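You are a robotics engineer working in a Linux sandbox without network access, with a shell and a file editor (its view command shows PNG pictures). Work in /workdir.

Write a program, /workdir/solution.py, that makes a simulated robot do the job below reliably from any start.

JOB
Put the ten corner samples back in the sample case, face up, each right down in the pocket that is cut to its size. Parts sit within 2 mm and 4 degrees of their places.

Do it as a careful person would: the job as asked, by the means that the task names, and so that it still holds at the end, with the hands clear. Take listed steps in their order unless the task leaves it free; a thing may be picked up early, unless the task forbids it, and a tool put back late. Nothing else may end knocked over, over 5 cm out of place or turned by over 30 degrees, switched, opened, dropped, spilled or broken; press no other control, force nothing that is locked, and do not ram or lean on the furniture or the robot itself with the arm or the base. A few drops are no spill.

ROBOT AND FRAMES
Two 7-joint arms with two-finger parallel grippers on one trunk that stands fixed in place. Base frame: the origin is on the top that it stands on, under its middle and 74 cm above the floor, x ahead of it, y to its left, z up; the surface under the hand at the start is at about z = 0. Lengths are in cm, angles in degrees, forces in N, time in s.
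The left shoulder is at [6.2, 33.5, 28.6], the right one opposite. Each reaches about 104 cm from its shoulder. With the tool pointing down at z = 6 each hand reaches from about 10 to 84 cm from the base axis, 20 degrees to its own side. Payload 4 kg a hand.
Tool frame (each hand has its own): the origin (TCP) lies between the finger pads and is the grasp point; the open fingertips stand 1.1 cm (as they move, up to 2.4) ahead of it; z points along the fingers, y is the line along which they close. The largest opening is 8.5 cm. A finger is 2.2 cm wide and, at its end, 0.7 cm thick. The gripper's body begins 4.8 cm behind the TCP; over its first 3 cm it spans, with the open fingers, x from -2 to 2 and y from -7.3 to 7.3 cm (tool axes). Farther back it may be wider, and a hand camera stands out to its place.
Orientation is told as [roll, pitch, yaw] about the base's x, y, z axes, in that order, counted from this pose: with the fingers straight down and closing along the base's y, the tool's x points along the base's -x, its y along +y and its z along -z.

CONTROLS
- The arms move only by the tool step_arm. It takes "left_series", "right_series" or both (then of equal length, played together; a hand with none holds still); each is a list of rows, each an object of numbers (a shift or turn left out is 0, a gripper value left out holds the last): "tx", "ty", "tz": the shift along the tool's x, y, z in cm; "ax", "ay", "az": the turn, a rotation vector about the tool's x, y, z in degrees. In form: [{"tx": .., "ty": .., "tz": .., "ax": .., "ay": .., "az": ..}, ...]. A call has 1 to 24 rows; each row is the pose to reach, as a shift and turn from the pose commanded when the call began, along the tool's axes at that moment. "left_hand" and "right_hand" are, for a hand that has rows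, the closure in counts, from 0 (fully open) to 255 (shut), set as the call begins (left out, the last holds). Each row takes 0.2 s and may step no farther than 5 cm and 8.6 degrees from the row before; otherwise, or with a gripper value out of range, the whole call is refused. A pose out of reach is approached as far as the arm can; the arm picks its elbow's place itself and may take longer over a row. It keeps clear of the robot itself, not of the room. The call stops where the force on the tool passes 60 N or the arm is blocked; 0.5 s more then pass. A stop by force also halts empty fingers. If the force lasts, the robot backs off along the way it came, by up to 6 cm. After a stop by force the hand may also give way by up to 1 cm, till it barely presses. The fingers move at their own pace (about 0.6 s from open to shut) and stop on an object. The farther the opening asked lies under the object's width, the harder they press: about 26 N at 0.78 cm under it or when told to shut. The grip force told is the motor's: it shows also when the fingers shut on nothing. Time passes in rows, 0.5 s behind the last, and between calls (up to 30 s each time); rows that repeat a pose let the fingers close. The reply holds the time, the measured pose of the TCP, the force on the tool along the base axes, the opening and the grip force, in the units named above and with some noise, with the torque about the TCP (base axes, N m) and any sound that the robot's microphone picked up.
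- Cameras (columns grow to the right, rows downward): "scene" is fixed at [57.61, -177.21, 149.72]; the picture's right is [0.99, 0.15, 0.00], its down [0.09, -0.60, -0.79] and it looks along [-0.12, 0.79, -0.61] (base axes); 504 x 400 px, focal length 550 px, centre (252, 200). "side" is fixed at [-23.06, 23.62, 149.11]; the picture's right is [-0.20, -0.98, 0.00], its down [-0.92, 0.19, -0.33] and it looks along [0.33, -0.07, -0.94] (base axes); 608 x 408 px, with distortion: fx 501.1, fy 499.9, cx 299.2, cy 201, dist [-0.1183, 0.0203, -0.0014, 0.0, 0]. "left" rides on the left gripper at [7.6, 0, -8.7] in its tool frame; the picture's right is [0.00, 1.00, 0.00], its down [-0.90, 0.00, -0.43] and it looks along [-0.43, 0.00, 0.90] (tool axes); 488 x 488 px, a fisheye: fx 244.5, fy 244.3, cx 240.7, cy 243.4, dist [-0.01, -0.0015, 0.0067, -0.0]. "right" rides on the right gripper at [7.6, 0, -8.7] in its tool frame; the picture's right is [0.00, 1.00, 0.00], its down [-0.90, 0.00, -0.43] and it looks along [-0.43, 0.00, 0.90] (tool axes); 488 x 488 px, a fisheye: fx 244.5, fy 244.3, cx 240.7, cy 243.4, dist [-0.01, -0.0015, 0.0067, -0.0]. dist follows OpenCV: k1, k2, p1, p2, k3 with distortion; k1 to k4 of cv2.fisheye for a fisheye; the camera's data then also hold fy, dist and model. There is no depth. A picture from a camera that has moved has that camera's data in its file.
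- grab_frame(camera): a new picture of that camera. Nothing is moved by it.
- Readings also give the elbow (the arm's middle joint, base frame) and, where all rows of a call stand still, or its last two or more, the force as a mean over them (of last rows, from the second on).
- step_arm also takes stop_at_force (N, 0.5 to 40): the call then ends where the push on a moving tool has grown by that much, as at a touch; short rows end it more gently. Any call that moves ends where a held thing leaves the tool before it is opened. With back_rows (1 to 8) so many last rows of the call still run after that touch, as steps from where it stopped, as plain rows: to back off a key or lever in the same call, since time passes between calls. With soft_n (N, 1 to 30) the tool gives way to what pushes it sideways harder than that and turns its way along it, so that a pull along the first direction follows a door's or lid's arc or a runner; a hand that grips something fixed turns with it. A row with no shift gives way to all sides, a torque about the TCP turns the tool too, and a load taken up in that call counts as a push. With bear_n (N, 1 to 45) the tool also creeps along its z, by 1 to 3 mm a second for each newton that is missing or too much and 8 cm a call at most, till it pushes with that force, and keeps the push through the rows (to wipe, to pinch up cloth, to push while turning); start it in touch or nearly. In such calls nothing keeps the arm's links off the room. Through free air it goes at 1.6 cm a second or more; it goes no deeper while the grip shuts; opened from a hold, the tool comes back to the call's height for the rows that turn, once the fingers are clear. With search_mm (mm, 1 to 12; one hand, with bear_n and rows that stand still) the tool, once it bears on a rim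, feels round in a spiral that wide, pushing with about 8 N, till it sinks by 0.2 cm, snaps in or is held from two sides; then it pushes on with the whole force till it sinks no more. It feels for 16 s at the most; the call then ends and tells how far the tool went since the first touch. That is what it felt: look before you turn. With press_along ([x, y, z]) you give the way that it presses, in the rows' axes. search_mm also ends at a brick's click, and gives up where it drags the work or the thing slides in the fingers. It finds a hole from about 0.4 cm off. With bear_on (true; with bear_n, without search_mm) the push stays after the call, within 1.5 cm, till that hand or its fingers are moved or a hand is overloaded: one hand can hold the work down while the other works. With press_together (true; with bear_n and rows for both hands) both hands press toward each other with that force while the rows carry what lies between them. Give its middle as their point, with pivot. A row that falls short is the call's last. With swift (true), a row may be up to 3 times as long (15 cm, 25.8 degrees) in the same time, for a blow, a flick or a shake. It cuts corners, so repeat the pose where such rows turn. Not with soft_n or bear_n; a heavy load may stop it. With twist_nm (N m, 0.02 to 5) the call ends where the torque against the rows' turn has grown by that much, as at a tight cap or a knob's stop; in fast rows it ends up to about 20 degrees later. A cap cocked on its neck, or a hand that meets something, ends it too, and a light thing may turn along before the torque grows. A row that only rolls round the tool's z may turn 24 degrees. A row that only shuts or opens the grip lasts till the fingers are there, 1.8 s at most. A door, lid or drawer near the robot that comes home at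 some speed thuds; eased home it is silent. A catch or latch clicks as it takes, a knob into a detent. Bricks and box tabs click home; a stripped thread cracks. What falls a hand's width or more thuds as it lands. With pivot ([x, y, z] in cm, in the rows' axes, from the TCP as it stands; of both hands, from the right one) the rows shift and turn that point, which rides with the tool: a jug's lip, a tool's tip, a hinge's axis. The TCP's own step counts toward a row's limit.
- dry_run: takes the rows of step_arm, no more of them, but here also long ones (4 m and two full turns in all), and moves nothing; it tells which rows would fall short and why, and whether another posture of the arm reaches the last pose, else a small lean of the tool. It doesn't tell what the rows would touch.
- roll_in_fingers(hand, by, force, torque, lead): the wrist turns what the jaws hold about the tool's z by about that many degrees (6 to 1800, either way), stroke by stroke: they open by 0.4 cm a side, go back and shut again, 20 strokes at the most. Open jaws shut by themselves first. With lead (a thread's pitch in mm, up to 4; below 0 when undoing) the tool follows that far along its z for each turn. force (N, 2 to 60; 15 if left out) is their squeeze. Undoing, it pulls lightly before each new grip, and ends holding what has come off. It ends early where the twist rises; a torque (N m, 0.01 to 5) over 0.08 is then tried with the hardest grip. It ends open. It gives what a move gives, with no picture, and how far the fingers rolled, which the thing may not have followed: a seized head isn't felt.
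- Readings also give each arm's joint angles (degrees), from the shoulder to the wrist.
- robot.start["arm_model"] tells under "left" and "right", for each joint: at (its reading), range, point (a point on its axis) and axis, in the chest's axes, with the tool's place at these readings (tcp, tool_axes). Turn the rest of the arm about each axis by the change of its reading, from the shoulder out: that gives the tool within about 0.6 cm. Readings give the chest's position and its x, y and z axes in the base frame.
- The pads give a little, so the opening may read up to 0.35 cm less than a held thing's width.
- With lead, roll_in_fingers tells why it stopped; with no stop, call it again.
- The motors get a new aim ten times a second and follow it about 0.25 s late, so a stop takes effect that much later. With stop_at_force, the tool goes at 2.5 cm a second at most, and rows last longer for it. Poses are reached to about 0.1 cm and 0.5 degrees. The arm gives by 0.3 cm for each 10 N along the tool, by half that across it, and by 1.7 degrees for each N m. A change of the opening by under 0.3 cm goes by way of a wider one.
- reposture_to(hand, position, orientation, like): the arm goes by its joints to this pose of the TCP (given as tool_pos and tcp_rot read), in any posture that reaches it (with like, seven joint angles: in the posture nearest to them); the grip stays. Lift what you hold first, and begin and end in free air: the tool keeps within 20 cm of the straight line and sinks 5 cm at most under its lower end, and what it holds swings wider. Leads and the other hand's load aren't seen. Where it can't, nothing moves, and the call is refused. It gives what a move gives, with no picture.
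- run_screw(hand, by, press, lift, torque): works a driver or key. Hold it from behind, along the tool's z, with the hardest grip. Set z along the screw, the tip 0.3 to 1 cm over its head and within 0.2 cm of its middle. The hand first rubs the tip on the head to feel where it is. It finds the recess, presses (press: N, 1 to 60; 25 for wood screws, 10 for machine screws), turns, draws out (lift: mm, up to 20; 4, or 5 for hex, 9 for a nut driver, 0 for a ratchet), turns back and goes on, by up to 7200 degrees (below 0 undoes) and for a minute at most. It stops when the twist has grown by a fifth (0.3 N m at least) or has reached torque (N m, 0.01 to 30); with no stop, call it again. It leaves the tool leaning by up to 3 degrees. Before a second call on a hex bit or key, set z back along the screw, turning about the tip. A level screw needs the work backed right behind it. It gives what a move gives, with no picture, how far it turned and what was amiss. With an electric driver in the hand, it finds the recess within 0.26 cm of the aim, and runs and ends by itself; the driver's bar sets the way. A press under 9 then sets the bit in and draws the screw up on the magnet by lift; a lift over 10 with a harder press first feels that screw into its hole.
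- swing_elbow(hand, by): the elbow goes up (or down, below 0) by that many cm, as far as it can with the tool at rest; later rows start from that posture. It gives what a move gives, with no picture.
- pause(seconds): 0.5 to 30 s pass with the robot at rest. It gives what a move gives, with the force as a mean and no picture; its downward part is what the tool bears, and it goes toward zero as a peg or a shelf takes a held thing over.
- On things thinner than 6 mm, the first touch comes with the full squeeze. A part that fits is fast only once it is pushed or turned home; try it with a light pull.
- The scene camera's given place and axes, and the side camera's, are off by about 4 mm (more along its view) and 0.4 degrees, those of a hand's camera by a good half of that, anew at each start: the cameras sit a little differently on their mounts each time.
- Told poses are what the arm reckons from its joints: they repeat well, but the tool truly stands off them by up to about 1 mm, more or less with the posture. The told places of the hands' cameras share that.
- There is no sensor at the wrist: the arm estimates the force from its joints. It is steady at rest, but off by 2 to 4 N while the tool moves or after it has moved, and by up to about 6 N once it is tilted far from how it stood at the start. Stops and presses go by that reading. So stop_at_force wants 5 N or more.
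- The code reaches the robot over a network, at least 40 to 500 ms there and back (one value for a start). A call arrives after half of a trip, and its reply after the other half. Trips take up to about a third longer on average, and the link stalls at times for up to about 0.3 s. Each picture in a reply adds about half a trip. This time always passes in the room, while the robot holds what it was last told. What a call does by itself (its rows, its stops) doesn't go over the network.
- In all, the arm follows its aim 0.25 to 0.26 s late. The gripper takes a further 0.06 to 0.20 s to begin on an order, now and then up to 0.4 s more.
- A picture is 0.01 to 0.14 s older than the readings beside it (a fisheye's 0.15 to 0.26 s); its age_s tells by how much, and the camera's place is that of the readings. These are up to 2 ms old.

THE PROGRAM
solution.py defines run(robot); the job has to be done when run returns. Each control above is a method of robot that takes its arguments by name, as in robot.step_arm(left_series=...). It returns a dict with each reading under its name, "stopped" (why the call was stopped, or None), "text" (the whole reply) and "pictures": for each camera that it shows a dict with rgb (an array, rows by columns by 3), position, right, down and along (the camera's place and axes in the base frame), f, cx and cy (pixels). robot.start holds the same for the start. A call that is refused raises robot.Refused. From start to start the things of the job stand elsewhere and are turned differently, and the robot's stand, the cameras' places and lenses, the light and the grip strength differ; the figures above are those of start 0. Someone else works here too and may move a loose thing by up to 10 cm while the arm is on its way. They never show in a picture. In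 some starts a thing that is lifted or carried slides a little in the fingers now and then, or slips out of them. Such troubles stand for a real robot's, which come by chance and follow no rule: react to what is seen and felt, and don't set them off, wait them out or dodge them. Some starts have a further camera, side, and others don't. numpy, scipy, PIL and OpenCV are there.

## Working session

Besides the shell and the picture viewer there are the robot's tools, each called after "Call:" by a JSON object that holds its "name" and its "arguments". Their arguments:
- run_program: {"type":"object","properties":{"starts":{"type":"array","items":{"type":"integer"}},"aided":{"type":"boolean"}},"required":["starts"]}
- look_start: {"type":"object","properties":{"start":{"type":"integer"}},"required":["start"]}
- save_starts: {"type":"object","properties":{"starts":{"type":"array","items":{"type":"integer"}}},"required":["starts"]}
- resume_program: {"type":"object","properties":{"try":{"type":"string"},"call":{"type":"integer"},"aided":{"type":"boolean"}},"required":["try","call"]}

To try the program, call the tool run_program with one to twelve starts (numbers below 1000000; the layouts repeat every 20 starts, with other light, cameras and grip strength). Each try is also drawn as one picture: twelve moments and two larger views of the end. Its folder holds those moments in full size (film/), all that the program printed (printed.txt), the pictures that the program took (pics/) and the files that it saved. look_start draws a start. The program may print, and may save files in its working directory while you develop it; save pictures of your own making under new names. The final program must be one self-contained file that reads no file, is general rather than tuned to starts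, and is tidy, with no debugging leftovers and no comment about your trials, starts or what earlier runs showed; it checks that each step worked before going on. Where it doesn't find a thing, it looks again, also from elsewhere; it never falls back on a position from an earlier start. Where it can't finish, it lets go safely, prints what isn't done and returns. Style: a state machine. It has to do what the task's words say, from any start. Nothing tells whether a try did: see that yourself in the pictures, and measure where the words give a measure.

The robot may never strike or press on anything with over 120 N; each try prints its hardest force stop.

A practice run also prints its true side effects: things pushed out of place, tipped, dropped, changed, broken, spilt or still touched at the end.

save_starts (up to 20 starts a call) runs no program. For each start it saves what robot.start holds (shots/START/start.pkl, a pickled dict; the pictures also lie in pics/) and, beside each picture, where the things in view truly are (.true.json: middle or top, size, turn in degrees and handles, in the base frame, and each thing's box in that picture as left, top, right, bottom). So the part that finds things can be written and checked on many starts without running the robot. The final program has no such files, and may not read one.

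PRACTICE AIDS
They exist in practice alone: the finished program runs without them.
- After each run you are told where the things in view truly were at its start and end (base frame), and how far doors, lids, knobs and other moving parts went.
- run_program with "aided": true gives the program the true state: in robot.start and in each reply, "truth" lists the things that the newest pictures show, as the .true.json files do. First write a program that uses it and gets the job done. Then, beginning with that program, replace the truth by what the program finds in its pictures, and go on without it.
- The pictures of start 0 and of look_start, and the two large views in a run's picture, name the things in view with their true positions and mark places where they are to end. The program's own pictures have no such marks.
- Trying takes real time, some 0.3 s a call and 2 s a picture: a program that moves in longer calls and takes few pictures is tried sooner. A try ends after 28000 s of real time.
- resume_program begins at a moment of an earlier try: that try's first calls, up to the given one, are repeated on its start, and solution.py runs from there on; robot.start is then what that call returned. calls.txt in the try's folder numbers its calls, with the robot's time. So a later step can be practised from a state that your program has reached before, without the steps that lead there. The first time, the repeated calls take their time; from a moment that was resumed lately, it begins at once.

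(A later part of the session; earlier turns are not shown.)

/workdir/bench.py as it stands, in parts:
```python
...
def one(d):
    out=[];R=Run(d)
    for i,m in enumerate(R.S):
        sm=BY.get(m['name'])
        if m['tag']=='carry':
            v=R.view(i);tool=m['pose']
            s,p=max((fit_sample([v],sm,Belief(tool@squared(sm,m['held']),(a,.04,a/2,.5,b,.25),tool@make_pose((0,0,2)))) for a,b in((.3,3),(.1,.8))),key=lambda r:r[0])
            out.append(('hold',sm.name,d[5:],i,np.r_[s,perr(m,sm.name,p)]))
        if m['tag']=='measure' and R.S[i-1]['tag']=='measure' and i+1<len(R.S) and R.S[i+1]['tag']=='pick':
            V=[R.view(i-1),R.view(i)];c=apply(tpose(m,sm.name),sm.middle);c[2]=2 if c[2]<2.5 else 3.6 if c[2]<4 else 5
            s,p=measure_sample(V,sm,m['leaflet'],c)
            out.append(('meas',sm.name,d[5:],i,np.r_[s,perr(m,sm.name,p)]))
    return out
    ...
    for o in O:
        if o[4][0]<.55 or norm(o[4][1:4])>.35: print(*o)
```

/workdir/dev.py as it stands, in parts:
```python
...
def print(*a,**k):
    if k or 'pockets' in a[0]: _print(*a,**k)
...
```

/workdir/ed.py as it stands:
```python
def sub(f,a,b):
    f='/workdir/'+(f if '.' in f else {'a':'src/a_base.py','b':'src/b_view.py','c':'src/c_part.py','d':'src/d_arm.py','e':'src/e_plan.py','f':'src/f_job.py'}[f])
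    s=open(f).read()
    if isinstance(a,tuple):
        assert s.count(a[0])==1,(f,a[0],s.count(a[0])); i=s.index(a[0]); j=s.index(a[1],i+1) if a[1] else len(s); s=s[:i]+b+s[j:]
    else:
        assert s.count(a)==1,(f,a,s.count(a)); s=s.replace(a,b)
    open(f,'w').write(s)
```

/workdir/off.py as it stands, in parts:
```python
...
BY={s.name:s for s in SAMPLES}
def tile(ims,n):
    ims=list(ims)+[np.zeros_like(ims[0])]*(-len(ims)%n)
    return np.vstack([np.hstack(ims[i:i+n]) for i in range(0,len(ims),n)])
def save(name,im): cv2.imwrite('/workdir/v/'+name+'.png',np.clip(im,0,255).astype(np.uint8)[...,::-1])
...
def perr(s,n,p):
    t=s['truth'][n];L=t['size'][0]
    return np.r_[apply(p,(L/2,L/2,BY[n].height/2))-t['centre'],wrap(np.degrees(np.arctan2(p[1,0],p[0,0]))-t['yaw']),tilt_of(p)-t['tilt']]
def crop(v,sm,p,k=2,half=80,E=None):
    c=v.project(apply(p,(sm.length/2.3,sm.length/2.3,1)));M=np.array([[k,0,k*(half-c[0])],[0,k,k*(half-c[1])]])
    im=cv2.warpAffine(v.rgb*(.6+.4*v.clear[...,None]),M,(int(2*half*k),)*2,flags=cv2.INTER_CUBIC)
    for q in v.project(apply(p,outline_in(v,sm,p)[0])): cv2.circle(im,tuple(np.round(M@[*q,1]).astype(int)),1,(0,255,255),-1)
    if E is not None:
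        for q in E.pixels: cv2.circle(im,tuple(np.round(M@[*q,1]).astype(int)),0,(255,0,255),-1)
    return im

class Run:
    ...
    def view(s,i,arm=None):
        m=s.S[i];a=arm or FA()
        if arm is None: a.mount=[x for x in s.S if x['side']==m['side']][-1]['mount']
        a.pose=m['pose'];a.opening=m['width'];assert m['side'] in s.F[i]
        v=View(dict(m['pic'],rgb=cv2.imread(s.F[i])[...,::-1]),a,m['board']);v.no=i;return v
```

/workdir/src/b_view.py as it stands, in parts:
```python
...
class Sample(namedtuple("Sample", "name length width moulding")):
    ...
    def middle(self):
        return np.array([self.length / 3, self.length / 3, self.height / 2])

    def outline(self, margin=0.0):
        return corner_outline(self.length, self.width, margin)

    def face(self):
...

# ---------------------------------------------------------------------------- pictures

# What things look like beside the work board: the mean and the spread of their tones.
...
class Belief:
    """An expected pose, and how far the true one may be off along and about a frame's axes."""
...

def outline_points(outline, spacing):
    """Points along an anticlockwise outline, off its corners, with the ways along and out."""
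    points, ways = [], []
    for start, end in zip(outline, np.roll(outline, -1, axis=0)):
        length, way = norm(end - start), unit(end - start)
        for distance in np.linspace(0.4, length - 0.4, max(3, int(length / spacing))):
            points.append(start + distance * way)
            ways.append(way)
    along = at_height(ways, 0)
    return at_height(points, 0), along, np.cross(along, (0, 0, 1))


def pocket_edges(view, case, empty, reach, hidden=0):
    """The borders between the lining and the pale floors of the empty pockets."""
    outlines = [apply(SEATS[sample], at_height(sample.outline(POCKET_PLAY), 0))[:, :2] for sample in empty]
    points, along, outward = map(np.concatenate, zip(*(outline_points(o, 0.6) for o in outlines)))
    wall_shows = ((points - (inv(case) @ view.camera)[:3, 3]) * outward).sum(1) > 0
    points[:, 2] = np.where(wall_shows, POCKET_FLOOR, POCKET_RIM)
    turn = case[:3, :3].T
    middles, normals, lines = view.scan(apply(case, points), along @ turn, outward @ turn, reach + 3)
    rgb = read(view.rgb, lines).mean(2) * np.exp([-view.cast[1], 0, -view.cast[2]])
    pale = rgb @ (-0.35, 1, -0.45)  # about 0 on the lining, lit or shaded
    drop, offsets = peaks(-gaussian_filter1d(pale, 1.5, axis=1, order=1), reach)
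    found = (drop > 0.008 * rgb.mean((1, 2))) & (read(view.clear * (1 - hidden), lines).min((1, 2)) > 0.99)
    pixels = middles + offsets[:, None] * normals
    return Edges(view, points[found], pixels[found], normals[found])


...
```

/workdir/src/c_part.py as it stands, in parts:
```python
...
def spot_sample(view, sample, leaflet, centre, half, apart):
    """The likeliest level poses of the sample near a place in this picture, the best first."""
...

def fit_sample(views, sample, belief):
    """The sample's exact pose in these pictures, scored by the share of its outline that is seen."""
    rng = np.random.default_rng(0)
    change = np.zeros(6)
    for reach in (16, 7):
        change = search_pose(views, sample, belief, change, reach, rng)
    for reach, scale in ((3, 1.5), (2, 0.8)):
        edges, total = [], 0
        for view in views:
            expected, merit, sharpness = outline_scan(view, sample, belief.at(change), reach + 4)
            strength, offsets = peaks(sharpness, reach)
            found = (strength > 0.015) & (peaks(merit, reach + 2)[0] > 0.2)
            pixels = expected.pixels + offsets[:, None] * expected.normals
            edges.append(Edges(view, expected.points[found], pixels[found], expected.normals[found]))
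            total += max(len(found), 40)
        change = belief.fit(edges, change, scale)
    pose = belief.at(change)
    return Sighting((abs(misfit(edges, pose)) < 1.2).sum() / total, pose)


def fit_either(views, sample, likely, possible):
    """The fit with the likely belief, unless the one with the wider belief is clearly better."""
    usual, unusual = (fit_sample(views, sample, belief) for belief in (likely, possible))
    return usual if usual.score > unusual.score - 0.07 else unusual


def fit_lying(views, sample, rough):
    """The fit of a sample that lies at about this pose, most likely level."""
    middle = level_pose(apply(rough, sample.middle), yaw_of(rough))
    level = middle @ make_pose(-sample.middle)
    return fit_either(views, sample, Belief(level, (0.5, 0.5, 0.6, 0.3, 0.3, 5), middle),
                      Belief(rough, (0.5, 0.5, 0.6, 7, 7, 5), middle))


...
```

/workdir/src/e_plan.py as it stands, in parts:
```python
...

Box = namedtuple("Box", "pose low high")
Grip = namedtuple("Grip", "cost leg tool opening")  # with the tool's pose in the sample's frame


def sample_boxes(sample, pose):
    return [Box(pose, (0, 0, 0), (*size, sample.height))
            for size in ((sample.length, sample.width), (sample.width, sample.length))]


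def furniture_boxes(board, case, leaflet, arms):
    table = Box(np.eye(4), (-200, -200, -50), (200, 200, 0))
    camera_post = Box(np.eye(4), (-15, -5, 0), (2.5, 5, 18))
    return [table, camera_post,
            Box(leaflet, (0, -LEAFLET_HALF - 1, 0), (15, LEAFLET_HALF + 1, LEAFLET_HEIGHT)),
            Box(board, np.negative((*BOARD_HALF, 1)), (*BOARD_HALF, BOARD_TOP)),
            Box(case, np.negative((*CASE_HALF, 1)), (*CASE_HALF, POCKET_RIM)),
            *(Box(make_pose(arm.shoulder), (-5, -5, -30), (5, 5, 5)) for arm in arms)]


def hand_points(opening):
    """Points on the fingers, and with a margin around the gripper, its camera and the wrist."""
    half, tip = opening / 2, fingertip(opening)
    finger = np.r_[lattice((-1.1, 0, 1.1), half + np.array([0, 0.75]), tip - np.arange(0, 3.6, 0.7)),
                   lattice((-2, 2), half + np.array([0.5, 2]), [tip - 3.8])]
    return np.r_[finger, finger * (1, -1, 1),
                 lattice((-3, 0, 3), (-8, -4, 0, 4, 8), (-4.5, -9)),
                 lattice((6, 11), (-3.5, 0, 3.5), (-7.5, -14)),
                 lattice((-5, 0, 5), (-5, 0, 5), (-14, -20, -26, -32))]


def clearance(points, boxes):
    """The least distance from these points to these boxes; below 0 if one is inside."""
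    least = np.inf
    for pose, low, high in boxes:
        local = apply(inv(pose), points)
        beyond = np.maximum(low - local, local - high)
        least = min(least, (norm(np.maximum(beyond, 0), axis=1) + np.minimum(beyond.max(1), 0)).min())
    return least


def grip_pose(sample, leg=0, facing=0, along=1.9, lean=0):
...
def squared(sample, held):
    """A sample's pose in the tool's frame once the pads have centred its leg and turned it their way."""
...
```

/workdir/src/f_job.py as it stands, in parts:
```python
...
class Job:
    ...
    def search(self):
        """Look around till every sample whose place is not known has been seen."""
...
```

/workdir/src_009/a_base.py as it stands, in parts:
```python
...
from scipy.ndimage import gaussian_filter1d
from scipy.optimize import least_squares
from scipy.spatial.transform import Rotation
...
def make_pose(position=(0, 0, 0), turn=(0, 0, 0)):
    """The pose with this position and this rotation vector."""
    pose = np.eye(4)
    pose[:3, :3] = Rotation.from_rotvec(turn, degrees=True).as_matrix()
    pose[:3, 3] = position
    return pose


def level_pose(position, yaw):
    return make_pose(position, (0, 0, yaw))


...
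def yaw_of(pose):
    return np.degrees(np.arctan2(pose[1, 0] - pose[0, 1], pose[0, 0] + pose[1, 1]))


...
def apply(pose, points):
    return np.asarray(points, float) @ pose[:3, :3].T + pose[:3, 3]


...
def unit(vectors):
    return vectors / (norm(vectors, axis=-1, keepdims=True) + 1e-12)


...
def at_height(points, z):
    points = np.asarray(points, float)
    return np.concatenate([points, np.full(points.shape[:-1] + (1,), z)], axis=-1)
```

```bash
cd /workdir && cat > sm.py <<'E'
import sys,re,glob
# one entry per attempt; attempts that went in at the first probe with a clean check are only counted
for d in sorted(glob.glob('/workdir/runs/'+sys.argv[1]+'*')):
    out=[];lc=None
    for l in open(d+'/log.txt'):
        p=l.split()
        if len(p)<2: continue
        if p[1]=='MEASURE': out.append('%4d %s %s'%(float(p[0]),p[2],p[3][0]));first=1;continue
        if p[1]=='REVIEW': out.append('%4d REVIEW'%float(p[0]));continue
        if not out: out.append('start')
        a=''
        if p[1]=='meas' and first: a=' m'+re.search(r'\] (\S+)',l)[1];first=0
        elif p[1]=='grip': a=' g%s/%s'%(p[5],p[7])+('' if 'None' in l else ' RELAY')
        elif 'stop_at_force=5' in l and 'in seat' in l: a=' z'+re.search(r'in seat \[(.*?)\]',l)[1].split()[2]
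        elif p[1]=='case':
            c=[float(x) for x in re.search(r'\[(.*?)\]',l)[1].split()[:2]]
            if lc and abs(c[0]-lc[0])+abs(c[1]-lc[1])>.45: a=' CASE%s'%c
            lc=c
        elif p[1]=='looks' and p[3]=='False': a=' ?'+p[2]
        elif p[1]=='touch' and abs(float(p[3]))>.13: a=' t'+p[3]
        elif p[1]=='!!!': a=' !'+re.sub(r'the \w+ sample ?','',' '.join(p[3:]))[:50]
        elif p[1]=='cpu': a=' end '+p[0]
        out[-1]+=a
    plain=lambda s:re.fullmatch(r' *\d+ \w+ \w m(0\.[6-9]\d|1.00) g\S+ z(-0\.?\d*|0\.?[01]?\d?)',s)
    print('==',d.split('/')[-1],sum(map(bool,map(plain,out))),'plain');print('\n'.join(s for s in out if not plain(s) and s!='start'))
E
python sm.py 013
```

```text
== 013_start10 8 plain
 218 gilt r m0.94 g0/0 z0.38 z0.37 z0.26 z0.35 z0.34 z-0.18
 322 white r m0.89 g90/0 z0.35 z0.34 z0.32 z0.33 z0.48 z0.37 z0.33 z0.49 z0.77 z0.52 z0.81 z0.76 z0.79 z0.81 z0.5 z0.82 z0.36 z0.81 z0.83 z0.51 z0.84 z0.84 z0.53 z0.83 z0.85 z0.82 !does not go into its pocket
1036 silver l m0.65 g0/12 !the fingers met something beside 
1056 silver l m0.74 g0/12 z0.33 z0.01
1124 REVIEW end 1154.6
== 013_start17 6 plain
 256 white r m0.90 g90/0 z0.34 z0.35 z0.58 z0.35 z0.6 z0.84 z0.36 z0.83 z0.35 z0.58 z0.84 z0.31 z0.82 z0.82 z0.49 z0.82 z0.78 z0.6 z0.82 z0.5 z0.82 z0.82 z0.47 z0.83 z0.84 z0.83 !does not go into its pocket
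 543 walnut l m0.80 g0/0 z0.48 z0.03
 616 blue r m0.80 g90/0 z0.4 z0.03
 697 black l m0.65 g180/0 !the fingers met something beside 
 721 black l m0.58 g-90/0 z0.07
 797 green l m0.99 g180/0 !sits badly in the fingers
1056 silver r m0.59 g0/0 z0.42 z0.09
1126 REVIEW end 1153.4
== 013_start3 6 plain
 384 walnut l m0.81 g0/0 z0.46 z-0.03
 714 oak r m1.00 g90/0 z0.39 z-0.02
 799 cherry r m0.80 g90/24 z0.34 z0.
 891 silver r m0.57 g0/12 z0.43 z0.09
 971 REVIEW ?gilt end 1027.1
== 013_start34 4 plain
 192 gilt r m1.00 g0/0 z0.43 z-0.04
 382 blue r m0.99 g0/0 !has slipped out
 478 black l m0.67 g180/6 z0.36 z0.36 z0.42 z-0.02
 555 green l m0.85 g0/6 z0.87 z0.88 z0.86 z0.87 z0.86 z0.87 z0.79 z0.86 z0.87 z0.87 z0.85 z0.36
 670 oak r m0.99 g0/0 z0.47 z0.07
 730 cherry r m0.99 g0/0 z0.36 z-0.1
 792 silver l m0.77 g0/36 z0.45 z0.45 z0.48 z0.41 z0.48 z0.46 z0.44 z0.47 z0.46 z0.47 z0.47 z-0.01
 932 REVIEW ?gilt end 976.8
== 013_start4 8 plain
 162 gilt r m1.00 g0/0 z0.36 z0.41 z0.44 z0.41 z-0.
 250 white r m0.98 g90/0 z0.44 z0.07
 665 cherry r m0.85 g90/12 !the fingers met something beside 
 839 REVIEW ?gilt end 888.6
== 013_start9 9 plain
 482 green l m0.98 g-90/0 !has moved
 505 green l m0.94 !needs a closer look
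 653 cherry r m0.97 g90/12 z0.69 z0.72 z0.7 z0.7 z0.71 z0.69 z0.7 z0.7 z0.71 z0.7 z0.7 z0.72 z0.7 z0.71 z0.7 z0.69 z0.71 z0.69 z0.7 z0.71 z0.7 z0.71 z0.68 z0.68 z0.7 z0.7 !does not go into its pocket
 889 silver l m0.75 g0/6 !has slipped out
 923 silver r m0.78 g0/0 CASE[36.54, -14.01] !'s pocket is not to be seen
 968 REVIEW
1004 silver r m0.80 g90/0 CASE[37.05, -14.48] z0.
1065 REVIEW end 1093.0
```

```bash
cd /workdir && cat > lg.sh <<'E'
#!/bin/sh
awk -v a=$2 -v b=$3 '$1>=a && $1<=b' runs/$1/log.txt | sed 's/  */ /g; s/\[ /[/g; s/ \]/]/g' | grep -E "${4:-.}" | cut -c1-${5:-130}
E
chmod +x lg.sh; ./lg.sh 013_start9 888 925 'meas|fit|STOP|step|!!!|spot' | tail -17; echo; ./lg.sh 013_start9 653 690 'fit' | tail -4; echo; ./lg.sh 013_start10 322 356 'fit' | tail -5; echo;  ./lg.sh 013_start17 256 290 'fit' | tail -5; echo; ./lg.sh 013_start34 555 600 'fit'|tail -2;  ./lg.sh 013_start17 797 830 'fit'|tail -2
```

```text
 898.4 fit silver [83, 84, 85] 0.77 err [-0.06 0.01 -0.02 0.33 5.9 7.] chg [-0.01 0.02 -0.02] [0.45 -0.65 -0.01]
 898.4 fit silver [85] 0.79 err [-0.09 -0. -0. 0.26 5.79 7.] chg [-0.02 0.03 0.01] [0. -0.11 -0.06]
 900.1 step 1 left_hand=133 [28.8 35.2 8.1] off 0.01 0.00 F [-0.4, -0.4, 1.0] w 4.03 [-34 22 -17 140 -12 25 124]
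 903.2 step 13 stop_at_force=8 [28.7 34.7 3.6] off 0.05 0.40 F [1.0, 2.1, 0.7] w 4.03 [-31 31 -16 142 -12 13 122]
 903.2 fit silver [83, 84, 85, 86] 0.65 err [-0.06 0.09 0.28 0.26 0.73 7.] chg [0.08 0.01 0.17] [0.57 0.45 -0.02]
 903.2 fit silver [83, 84, 85, 86] 0.77 err [-0.05 -0. -0.02 0.21 6.46 7.] chg [-0.01 -0.01 0.03] [-0.7 0.62 -0.04]
 903.2 fit silver [86] 0.77 err [-0.05 -0.01 -0.03 0.16 6.57 7.] chg [-0.01 0. 0.01] [-0.03 0.11 -0.05]
 905.0 step 1 left_hand=255 [28.7 34.7 3.6] off 0.01 0.00 F [0.7, 1.7, 0.8] w 1.61 [-31 31 -16 142 -12 13 122]
 907.0 step 7 [28.6 34.3 8.8] off 0.10 0.26 F [0.8, -0.7, -0.7] w 1.61 [-18 17 -9 142 -7 23 109]
 910.1 STOP stopped in row 12 (left hand): the held thing left the tool; the commanded pose is now the
 910.1 step 23 [32.4 5.2 8.6] off 35.38 75.91 F [-1.9, 1.1, 1.4] w 0.0 [61 29 20 119 -17 34 2]
 910.1 !!! Setback the silver sample has slipped out 
 910.8 step 1 [32.4 5.4 8.7] off 0.13 0.10 F [-2.4, 0.2, 1.1] w 0.0 [61 29 20 119 -17 34 2]
 912.0 step 3 [32.4 5.4 10.] off 0.02 0.17 F [-1.3, 0.3, 1.3] w 0.0 [62 27 21 118 -16 36 1]
 916.4 step 19 [32.4 5.4 21.] off 0.03 0.32 F [0.2, 0.5, 2.1] w 0.0 [40 17 -8 106 3 58 97]
 916.4 spot silver 87 0.74 [-0.18 0.2 0.2 -3. 0. 0.]
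 921.3 step 14 [36.1 46.1 23.8] off 0.22 0.32 F [-0.9, 0.8, 1.0] w 0.0 [3 7 30 113 -4 60 96]

 670.5 fit cherry [72, 73, 74, 75] 0.89 err [-0.14 0.03 0.01 -0.61 11.9 11.] chg [-0. 0.02 0.04] [-0.29 -0.45 0.02]
 670.5 fit cherry [75] 0.81 err [-0.19 0.06 -0.03 -0.3 11.73 11.] chg [0.03 0.04 -0.03] [0.25 0.31 0.38]
 680.9 fit cherry [76] 0.33 err [-0.4 0.27 0.73 -1.45 1.08 12.] chg [0.5 0.06 0.05] [-0.06 0.87 0.17]
 680.9 fit cherry [76] 0.30 err [-0.32 0.19 0.75 -1.4 0.67 12.] chg [0.4 0.06 0.06] [-0.16 0.03 0.14]

 344.5 fit white [35, 36, 37, 38] 0.94 err [-0.04 0.03 -0.03 -0.07 0.05 0.] chg [-0. 0.01 0.03] [-0.03 0.04 0.02]
 344.5 fit white [35, 36, 37, 38] 0.94 err [-0.04 0.03 -0.03 -0.06 0.2 0.] chg [-0. 0.01 0.03] [-0.12 -0.02 0.02]
 344.5 fit white [38] 1.00 err [-0.06 0.04 -0.02 -0.12 0.09 0.] chg [-0.01 0.03 0.] [-0.04 0.01 -0.06]
 355.7 fit white [39] 0.92 err [0.01 0.03 0.19 0.57 2.75 1.] chg [0.07 0.04 -0.23] [-0.17 -2.67 0.23]
 355.7 fit white [39] 0.90 err [0.03 -0. 0.04 0.52 0.37 1.] chg [0.03 0.03 -0.04] [-0.03 0.01 0.28]

 273.1 fit white [31, 32, 33] 0.92 err [-0.07 0.01 -0.02 -0.3 0.47 0.] chg [-0. 0.01 0.02] [-0.06 -0.41 -0.01]
 273.1 fit white [33] 0.99 err [-0.08 0.01 -0.02 -0.32 0.32 0.] chg [-0. 0. 0.01] [-0.09 -0.13 -0.05]
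 278.6 fit white [31, 32, 33, 34] 0.93 err [-0.08 0. -0.03 -0.31 0.15 0.] chg [-0.01 0. -0.01] [-0. -0.15 -0.04]
 278.6 fit white [31, 32, 33, 34] 0.93 err [-0.08 0. -0.03 -0.33 0.42 0.] chg [-0.01 0. -0.01] [0.22 -0.25 -0.06]
 278.6 fit white [34] 1.00 err [-0.09 -0. -0.04 -0.33 0.14 0.] chg [-0.01 0.01 -0.01] [0.1 0.04 -0.03]

 584.0 fit green [69] 0.42 err [0.1 -0.07 0.29 0.65 7.3 9.] chg [0.14 0.03 0.39] [0.77 -7.17 -0.18]
 584.0 fit green [69] 0.45 err [0.25 0.02 0.66 0.54 1.31 9.] chg [0.26 0.08 0.02] [0.49 -1.19 -0.06]
 819.4 fit green [63, 64, 65, 66] 0.97 err [0.06 0.03 -0.03 0.8 9.63 9.] chg [-0. 0. -0.01] [0.33 -0.31 -0.07]
 819.4 fit green [66] 0.95 err [0.06 0.03 -0.02 0.73 9.54 9.] chg [-0. 0.01 -0.01] [0.23 -0.08 -0.07]
```

```bash
cd /workdir && for a in "013_start10 1036 1054" "013_start17 697 719" "013_start4 665 684"; do ./lg.sh $a 'meas|fit .*,|grip|force=8'; echo; done
```

```text
1042.2 meas silver [82, 83] 0.65 err [-0.17 0.05 -0. 1.35 7.94 8.]
1042.2 grip cost 1.34 yaw 0 lean 12 open 2.5 [3. 0.8 3.27] spot None
1046.8 fit silver [82, 83, 84] 0.41 err [-0.11 0.11 0.42 0.66 0.23 8.] chg [-0.02 -0.08 0.6] [-0.16 0.16 -0.58]
1046.8 fit silver [82, 83, 84] 0.55 err [-0.06 0.05 -0.18 0.55 7.11 8.] chg [-0.1 -0.06 0.12] [-6.22 5.45 -0.33]
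1053.8 step 13 stop_at_force=8 [24.6 37.5 6.8] off 3.17 0.45 F [-0.3, 1.9, 0.3] w 4.08 [-60 57 -86 145 67 64 -38]

 704.2 meas black [54, 55] 0.65 err [0.15 0.03 -0.32 0.25 6.31 9.]
 704.2 grip cost 1.01 yaw 180 lean 0 open 2.5 [4.2 1.15 3.06] spot None
 711.5 fit black [54, 55, 56] 0.51 err [0.27 0.04 -1.1 -0.11 0.06 9.] chg [0.11 0.04 -0.75] [0.06 0.01 -0.19]
 711.5 fit black [54, 55, 56] 0.56 err [0.24 0.09 -0.57 0.88 9.73 9.] chg [0.11 0.06 -0.46] [3.52 -4.75 1.08]
 717.8 step 16 stop_at_force=8 [39.4 28.9 3.1] off 0.45 0.31 F [-0.4, 0.7, 2.1] w 4.73 [14 34 10 128 -17 20 21]

 674.4 meas cherry [65, 66] 0.85 err [0.13 0.02 -0.48 -0.49 0.53 12.]
 674.4 grip cost 2.24 yaw 90 lean 12 open 2.5 [0.7 3.8 3.28] spot None
```

```bash
cd /workdir && python - <<'E'
from off import *
R=Run('013_start9')
for i in (82,86,87,91,92):
    m=R.S[i];print(i,m['clock'],m['tag'],*[(n,m['truth'][n]['centre'],m['truth'][n]['yaw'],m['truth'][n]['tilt']) for n in('sample case','silver')])
import re
for d in sorted(glob.glob('runs/009*')+glob.glob('runs/01[03]*')):
    R=Run(d);prev=''
    print(d[5:],'tilts',[m['truth'][m['name']]['tilt'] for m in R.S if m['tag']=='carry'],end=' ')
    for l in open(d+'/log.txt'):
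        if 'grip cost' in l: g=l.split()[5]+'/'+l.split()[7]
        if 'slipped' in l: print('|',l.split()[4],g,re.search(r'\[(.*?)\]',prev)[1].split(),end='')
        if 'step' in l: prev=l
    print()
E
```

```text
82 869.2 insert ('sample case', [37.5, -13.0, 1.8], -90.0, 0) ('silver', [25.1, 34.5, 1.4], 86.0, 7)
86 903.2 pick ('sample case', [37.5, -13.0, 1.8], -90.0, 0) ('silver', [25.1, 34.5, 1.4], 86.0, 7)
87 916.4 search ('sample case', [37.1, -14.4, 1.8], -87.0, 0) ('silver', [26.6, 8.5, 1.8], 115.0, 0)
91 945.5 pick ('sample case', [37.1, -14.4, 1.8], -87.0, 0) ('silver', [26.6, 8.5, 1.8], 115.0, 0)
92 953.3 carry ('sample case', [37.1, -14.4, 1.8], -87.0, 0) ('silver', [39.8, -32.9, 6.3], -135.0, 3)
009_start1 tilts [1, 1, 1, 0, 1, 1, 1, 1, 1, 10] | gilt 90/0 ['44.6', '-9.3', '8.3']| black 0/0 ['32.1', '24.3', '8.2']
009_start15 tilts [5, 0, 1, 0, 0, 0, 1, 3, 1, 2, 2, 1, 0, 1, 2] | oak 0/0 ['39.', '-57.', '8.3']
009_start2 tilts [1, 0, 5, 1, 1, 0, 1, 1, 0, 5] | oak 90/0 ['35.7', '-43.', '8.4']| cherry 0/0 ['28.7', '-31.2', '8.3']
009_start7 tilts [2, 3, 1, 0, 0, 1, 1, 0, 0, 0, 0, 3] | oak 90/0 ['40.', '-35.4', '8.2']
010_start14 tilts [0, 0, 1, 0, 1, 0, 1, 0, 1, 2, 1] | silver 0/36 ['42.2', '2.8', '8.4']
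010_start19 tilts [0, 1, 0, 0, 0, 1, 1, 0, 1, 0] 
010_start36 tilts [1, 1, 0, 0, 4, 0, 0, 0, 0, 0] | red 0/0 ['27.', '6.6', '8.2']| gilt 0/0 ['34.5', '-29.4', '8.3']
010_start5 tilts [0, 1, 0, 1, 1, 0, 1, 1, 1, 1] 
013_start10 tilts [0, 0, 1, 0, 1, 0, 1, 1, 0, 1, 2] 
013_start17 tilts [0, 0, 1, 1, 0, 0, 1, 1, 0, 1, 1, 3] 
013_start3 tilts [0, 1, 0, 0, 1, 0, 1, 0, 2, 1] 
013_start34 tilts [1, 0, 0, 1, 2, 0, 9, 1, 1, 3] | blue 0/0 ['33.4', '-26.3', '8.6']
013_start4 tilts [0, 0, 0, 0, 0, 0, 0, 0, 1, 0] 
013_start9 tilts [0, 0, 0, 0, 0, 1, 1, 4, 12, 0, 3, 3] | silver 0/6 ['32.4', '5.2', '8.6']
```

```bash
cd /workdir && grep -B2 "looks gilt False" runs/013*/log.txt -h | grep fit | cut -c1-100; cp -r src src_013; python - <<'E'
from ed import sub
sub('a','from scipy.optimize import least_squares','from scipy.optimize import least_squares, linprog')
sub('e','Box = namedtuple("Box", "pose low high")\n','')
sub('e',('def sample_boxes','def furniture_boxes'),'')
sub('b','''# ---------------------------------------------------------------------------- pictures
''','''Box = namedtuple("Box", "pose low high")


def sample_boxes(sample, pose):
    return [Box(pose, (0, 0, 0), (*size, sample.height))
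            for size in ((sample.length, sample.width), (sample.width, sample.length))]


def outline_points(outline, spacing, off_corners=0.4):
    """Points along an anticlockwise outline, with the ways along and out."""
    points, ways = [], []
    for start, end in zip(outline, np.roll(outline, -1, axis=0)):
        length, way = norm(end - start), unit(end - start)
        for distance in np.linspace(off_corners, length - off_corners, max(3, int(length / spacing))):
            points.append(start + distance * way)
            ways.append(way)
    along = at_height(ways, 0)
    return at_height(points, 0), along, np.cross(along, (0, 0, 1))


def ground_under(points, boxes):
    """The height of what lies under each of these points. Boxes that reach far above a point don't count."""
    heights = np.zeros(len(points))
    for pose, low, high in boxes:
        local = apply(inv(pose), points)
        under = ((local > low) & (local < high))[:, :2].all(1) & (local[:, 2] > high[2] - 1.3)
        heights = np.maximum(heights, under * apply(pose, at_height(local[:, :2], high[2]))[:, 2])
    return heights


def settled(sample, pose, boxes):
    """The pose in which the sample comes to rest from this one: with its middle as low as the boxes allow."""
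    foot = sample.middle * (1, 1, 0)
    edge = outline_points(sample.outline(-0.1), 0.3, 0)[0]
    terms = np.c_[np.ones(len(edge)), (edge - foot)[:, :2]]
    z, along_x, along_y = linprog((1, 0, 0), -terms, -ground_under(apply(pose, edge), boxes), bounds=(None, None)).x
    return (level_pose((*apply(pose, foot)[:2], z), yaw_of(pose))
            @ make_pose(turn=np.degrees((along_y, -along_x, 0))) @ make_pose(-foot))


# ---------------------------------------------------------------------------- pictures
''')
sub('b',('''def outline_points(outline, spacing):''','def pocket_edges'),'')
sub('b',('''        return np.array([self.length / 3''','\n\n    def outline'),'''        """The centre of mass."""
        offset = (self.length ** 2 + (self.length - self.width) * self.width) / (4 * self.length - 2 * self.width)
        return np.array([offset, offset, self.height / 2])''')
sub('c',('def fit_either',None),'''def fit_lying(views, sample, rough, boxes):
    """The fit of a sample near this pose: at rest on the boxes, unless another pose is clearly better."""
    def fit(pose, spread):
        return fit_sample(views, sample, Belief(pose, spread, pose @ make_pose(sample.middle)))

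    free = fit(rough, (0.5, 0.5, 0.6, 7, 7, 5))
    resting = fit(settled(sample, free.pose, boxes), (0.4, 0.4, 0.08, 1, 1, 4))
    sunk = apply(resting.pose, sample.middle)[2] - apply(free.pose, sample.middle)[2]
    return free if free.score > resting.score + 0.07 + 0.2 * max(0, sunk) else resting


def measure_sample(views, sample, leaflet, near, boxes):
    """The best fit of the sample in these pictures, within a hand's span of a place."""
    rough = [sighting for view in views for sighting in spot_sample(view, sample, leaflet, near, 14, 1.0)]
    least = max(sighting.score for sighting in rough) - 0.25
    return max((fit_lying(views, sample, pose, boxes) for score, pose in rough if score > least),
               key=lambda sighting: sighting.score)


def fit_held(view, sample, gripped, pads):
    """The fit of a held sample: as it was gripped, unless it has clearly slid or tipped between the pads."""
    def fit(pose, spread):
        return fit_sample([view], sample, Belief(pose, spread, pads), least_points=20)

    unmoved = fit(gripped, (0.1, 0.04, 0.05, 0.5, 0.8, 0.25))
    tipped = [pads @ make_pose(turn=(0, angle, 0)) @ inv(pads) @ gripped for angle in (0, -7, 7, -14, 14)]
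    moved = max((fit(pose, (0.3, 0.04, 0.2, 0.5, 3, 0.25)) for pose in tipped), key=lambda sighting: sighting.score)
    return moved if moved.score > unmoved.score + 0.08 else unmoved


''')
sub('c','def fit_sample(views, sample, belief):','def fit_sample(views, sample, belief, least_points=40):')
sub('c','max(len(found), 40)','max(len(found), least_points)')
sub('bench.py',"max((fit_sample([v],sm,Belief(tool@squared(sm,m['held']),(a,.04,a/2,.5,b,.25),tool@make_pose((0,0,2)))) for a,b in((.3,3),(.1,.8))),key=lambda r:r[0])","fit_held(v,sm,tool@squared(sm,m['held']),tool@make_pose((0,0,2)))")
sub('bench.py',"m['leaflet'],c)","m['leaflet'],c,furniture_boxes(m['board'],m['case'],m['leaflet'],[])+[b for n,q in m['places'].items() if n!=sm.name for b in sample_boxes(BY[n],q)])")
sub('bench.py',"norm(o[4][1:4])>.35","norm(o[4][1:4])>.3 or abs(o[4][5])>2.5")
E
time OMP_NUM_THREADS=1 python bench.py 009 010 013
```

```text
 991.0   fit gilt [79, 80, 81, 82] 0.36 err [ 0.26 -0.11 -0.28  2.24  0.31  0.  ] chg [-0.   0.1 -0.
 991.0   fit gilt [79, 80, 81, 82] 0.40 err [ 0.21  0.22 -0.99 -3.45 11.41  0.  ] chg [-0.34 -0.01 -
 944.5   fit gilt [89, 90, 91, 92] 0.40 err [ 0.28 -0.27 -0.22  2.48  0.31  0.  ] chg [-0.05  0.12 -
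 944.5   fit gilt [89, 90, 91, 92] 0.53 err [ 0.24 -0.03 -0.86 -3.03 10.25  0.  ] chg [-0.33  0.08 -
 856.5   fit gilt [80, 81, 82, 83] 0.56 err [-0.09  0.   -0.09 -0.26  0.28  0.  ] chg [ 0.05 -0.01 -
 856.5   fit gilt [80, 81, 82, 83] 0.65 err [-0.1   0.06 -0.23 -0.99  2.45  0.  ] chg [-0.01 -0.04 -
meas red 0.84/0.69 gil 0.97/0.87 whi 0.93/0.83 wal 0.88/0.79 blu 0.89/0.79 bla 0.70/0.54 gre 0.92/0.84 oak 0.91/0.76 che 0.91/0.80 sil 0.75/0.54 [0.08 0.07 0.11 0.31 1.02]
hold red 0.94/0.73 gil 0.84/0.75 whi 0.96/0.90 wal 0.89/0.72 blu 1.00/0.98 bla 0.88/0.64 gre 0.90/0.45 oak 0.97/0.88 che 0.93/0.39 sil 0.81/0.60 [0.08 0.07 0.09 0.38 1.51]
meas cherry 009_start1 100 [ 0.99  0.12 -0.03 -0.12 -0.34 -3.69]
hold red 009_start15 25 [ 0.73 -0.18 -0.08  0.    0.32 -2.53]
meas silver 009_start2 103 [ 0.78  0.16 -0.01 -0.03 -0.61  3.79]
hold silver 009_start2 107 [ 0.67  0.   -0.08 -0.05 -0.43 -4.44]
meas silver 009_start7 117 [ 0.93 -0.06 -0.18 -0.32 -0.23 -1.77]
meas silver 010_start14 78 [0.7  0.12 0.05 0.43 0.3  2.29]
meas cherry 010_start19 72 [ 0.86 -0.06  0.07 -0.16  0.47 -4.04]
meas silver 010_start36 84 [ 0.75  0.06 -0.02 -0.43 -0.64 -0.37]
meas black 013_start17 55 [ 0.54  0.01 -0.01 -0.06  0.07 -1.4 ]
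meas black 013_start17 58 [ 0.54  0.18  0.04 -0.29 -0.08 -1.11]
hold green 013_start17 67 [ 0.65 -0.25 -0.24 -0.03 -0.17  7.47]
meas silver 013_start17 87 [ 0.54  0.06 -0.31 -0.21 -1.1   1.12]
hold green 013_start34 69 [ 0.45  0.25  0.02  0.66  0.54 -7.69]
meas silver 013_start34 84 [ 0.74  0.3  -0.13  0.53  0.3   4.36]
hold cherry 013_start9 76 [  0.39  -0.33   0.22   0.61  -1.47 -11.26]
real	2m21.595s
user	4m3.544s
sys	0m0.641s
```

```bash
cd /workdir && cat > t13.py <<'E'
from off import *
ims=[]
for d,i in(('013_start9',76),('013_start34',69),('013_start17',67)):
    R=Run(d);m=R.S[i];sm=BY[m['name']];v=R.view(i);tool=m['pose'];g=tool@squared(sm,m['held']);pads=tool@make_pose((0,0,2))
    print(d,'prior err in tool',tool[:3,:3].T@perr(m,sm.name,g)[:3],perr(m,sm.name,g)[3:],m['width'])
    for a in(0,-7,7,-14,14):
        s,p=fit_sample([v],sm,Belief(pads@make_pose(turn=(0,a,0))@inv(pads)@g,(0.3,0.04,0.2,0.5,3,0.25),pads),20);print('  ',a,'%.2f'%s,perr(m,sm.name,p))
    ims.append(crop(v,sm,g,1.7,115))
save('sil',tile(ims,3))
E
python t13.py
```

```text
013_start9 prior err in tool [-0.21 -0.15 -0.87] [ -1.3  -11.51] 1.43
   0 0.39 [ -0.33   0.22   0.61  -1.47 -11.26]
   -7 0.35 [-0.25  0.14  0.56 -1.4  -9.17]
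   7 0.35 [ -0.44   0.3    0.77  -1.5  -10.38]
   -14 0.37 [ 0.15 -0.24 -0.07 -1.33 -2.08]
   14 0.35 [-0.48  0.33  0.85 -1.52 -9.5 ]
013_start34 prior err in tool [-0.14  0.09 -0.72] [ 0.53 -8.68] 1.79
   0 0.46 [ 0.06 -0.11  0.22  0.66 -1.06]
   -7 0.48 [ 0.06 -0.11  0.2   0.65 -0.09]
   7 0.45 [ 0.07 -0.11  0.29  0.66 -2.95]
   -14 0.46 [ 0.08 -0.09  0.22  0.56  0.78]
   14 0.43 [ 0.24  0.02  0.61  0.52 -6.67]
013_start17 prior err in tool [-0.01  0.04  0.06] [-0.2  -0.45] 1.75
   0 0.55 [-0.    0.01  0.1  -0.12  0.7 ]
   -7 0.65 [-0.21 -0.2   0.15 -0.16  1.78]
   7 0.45 [ 0.18  0.19  0.04 -0.09  3.96]
   -14 0.65 [-0.25 -0.24 -0.03 -0.17  7.47]
   14 0.30 [ 0.31  0.36  0.17 -0.1   9.69]
```

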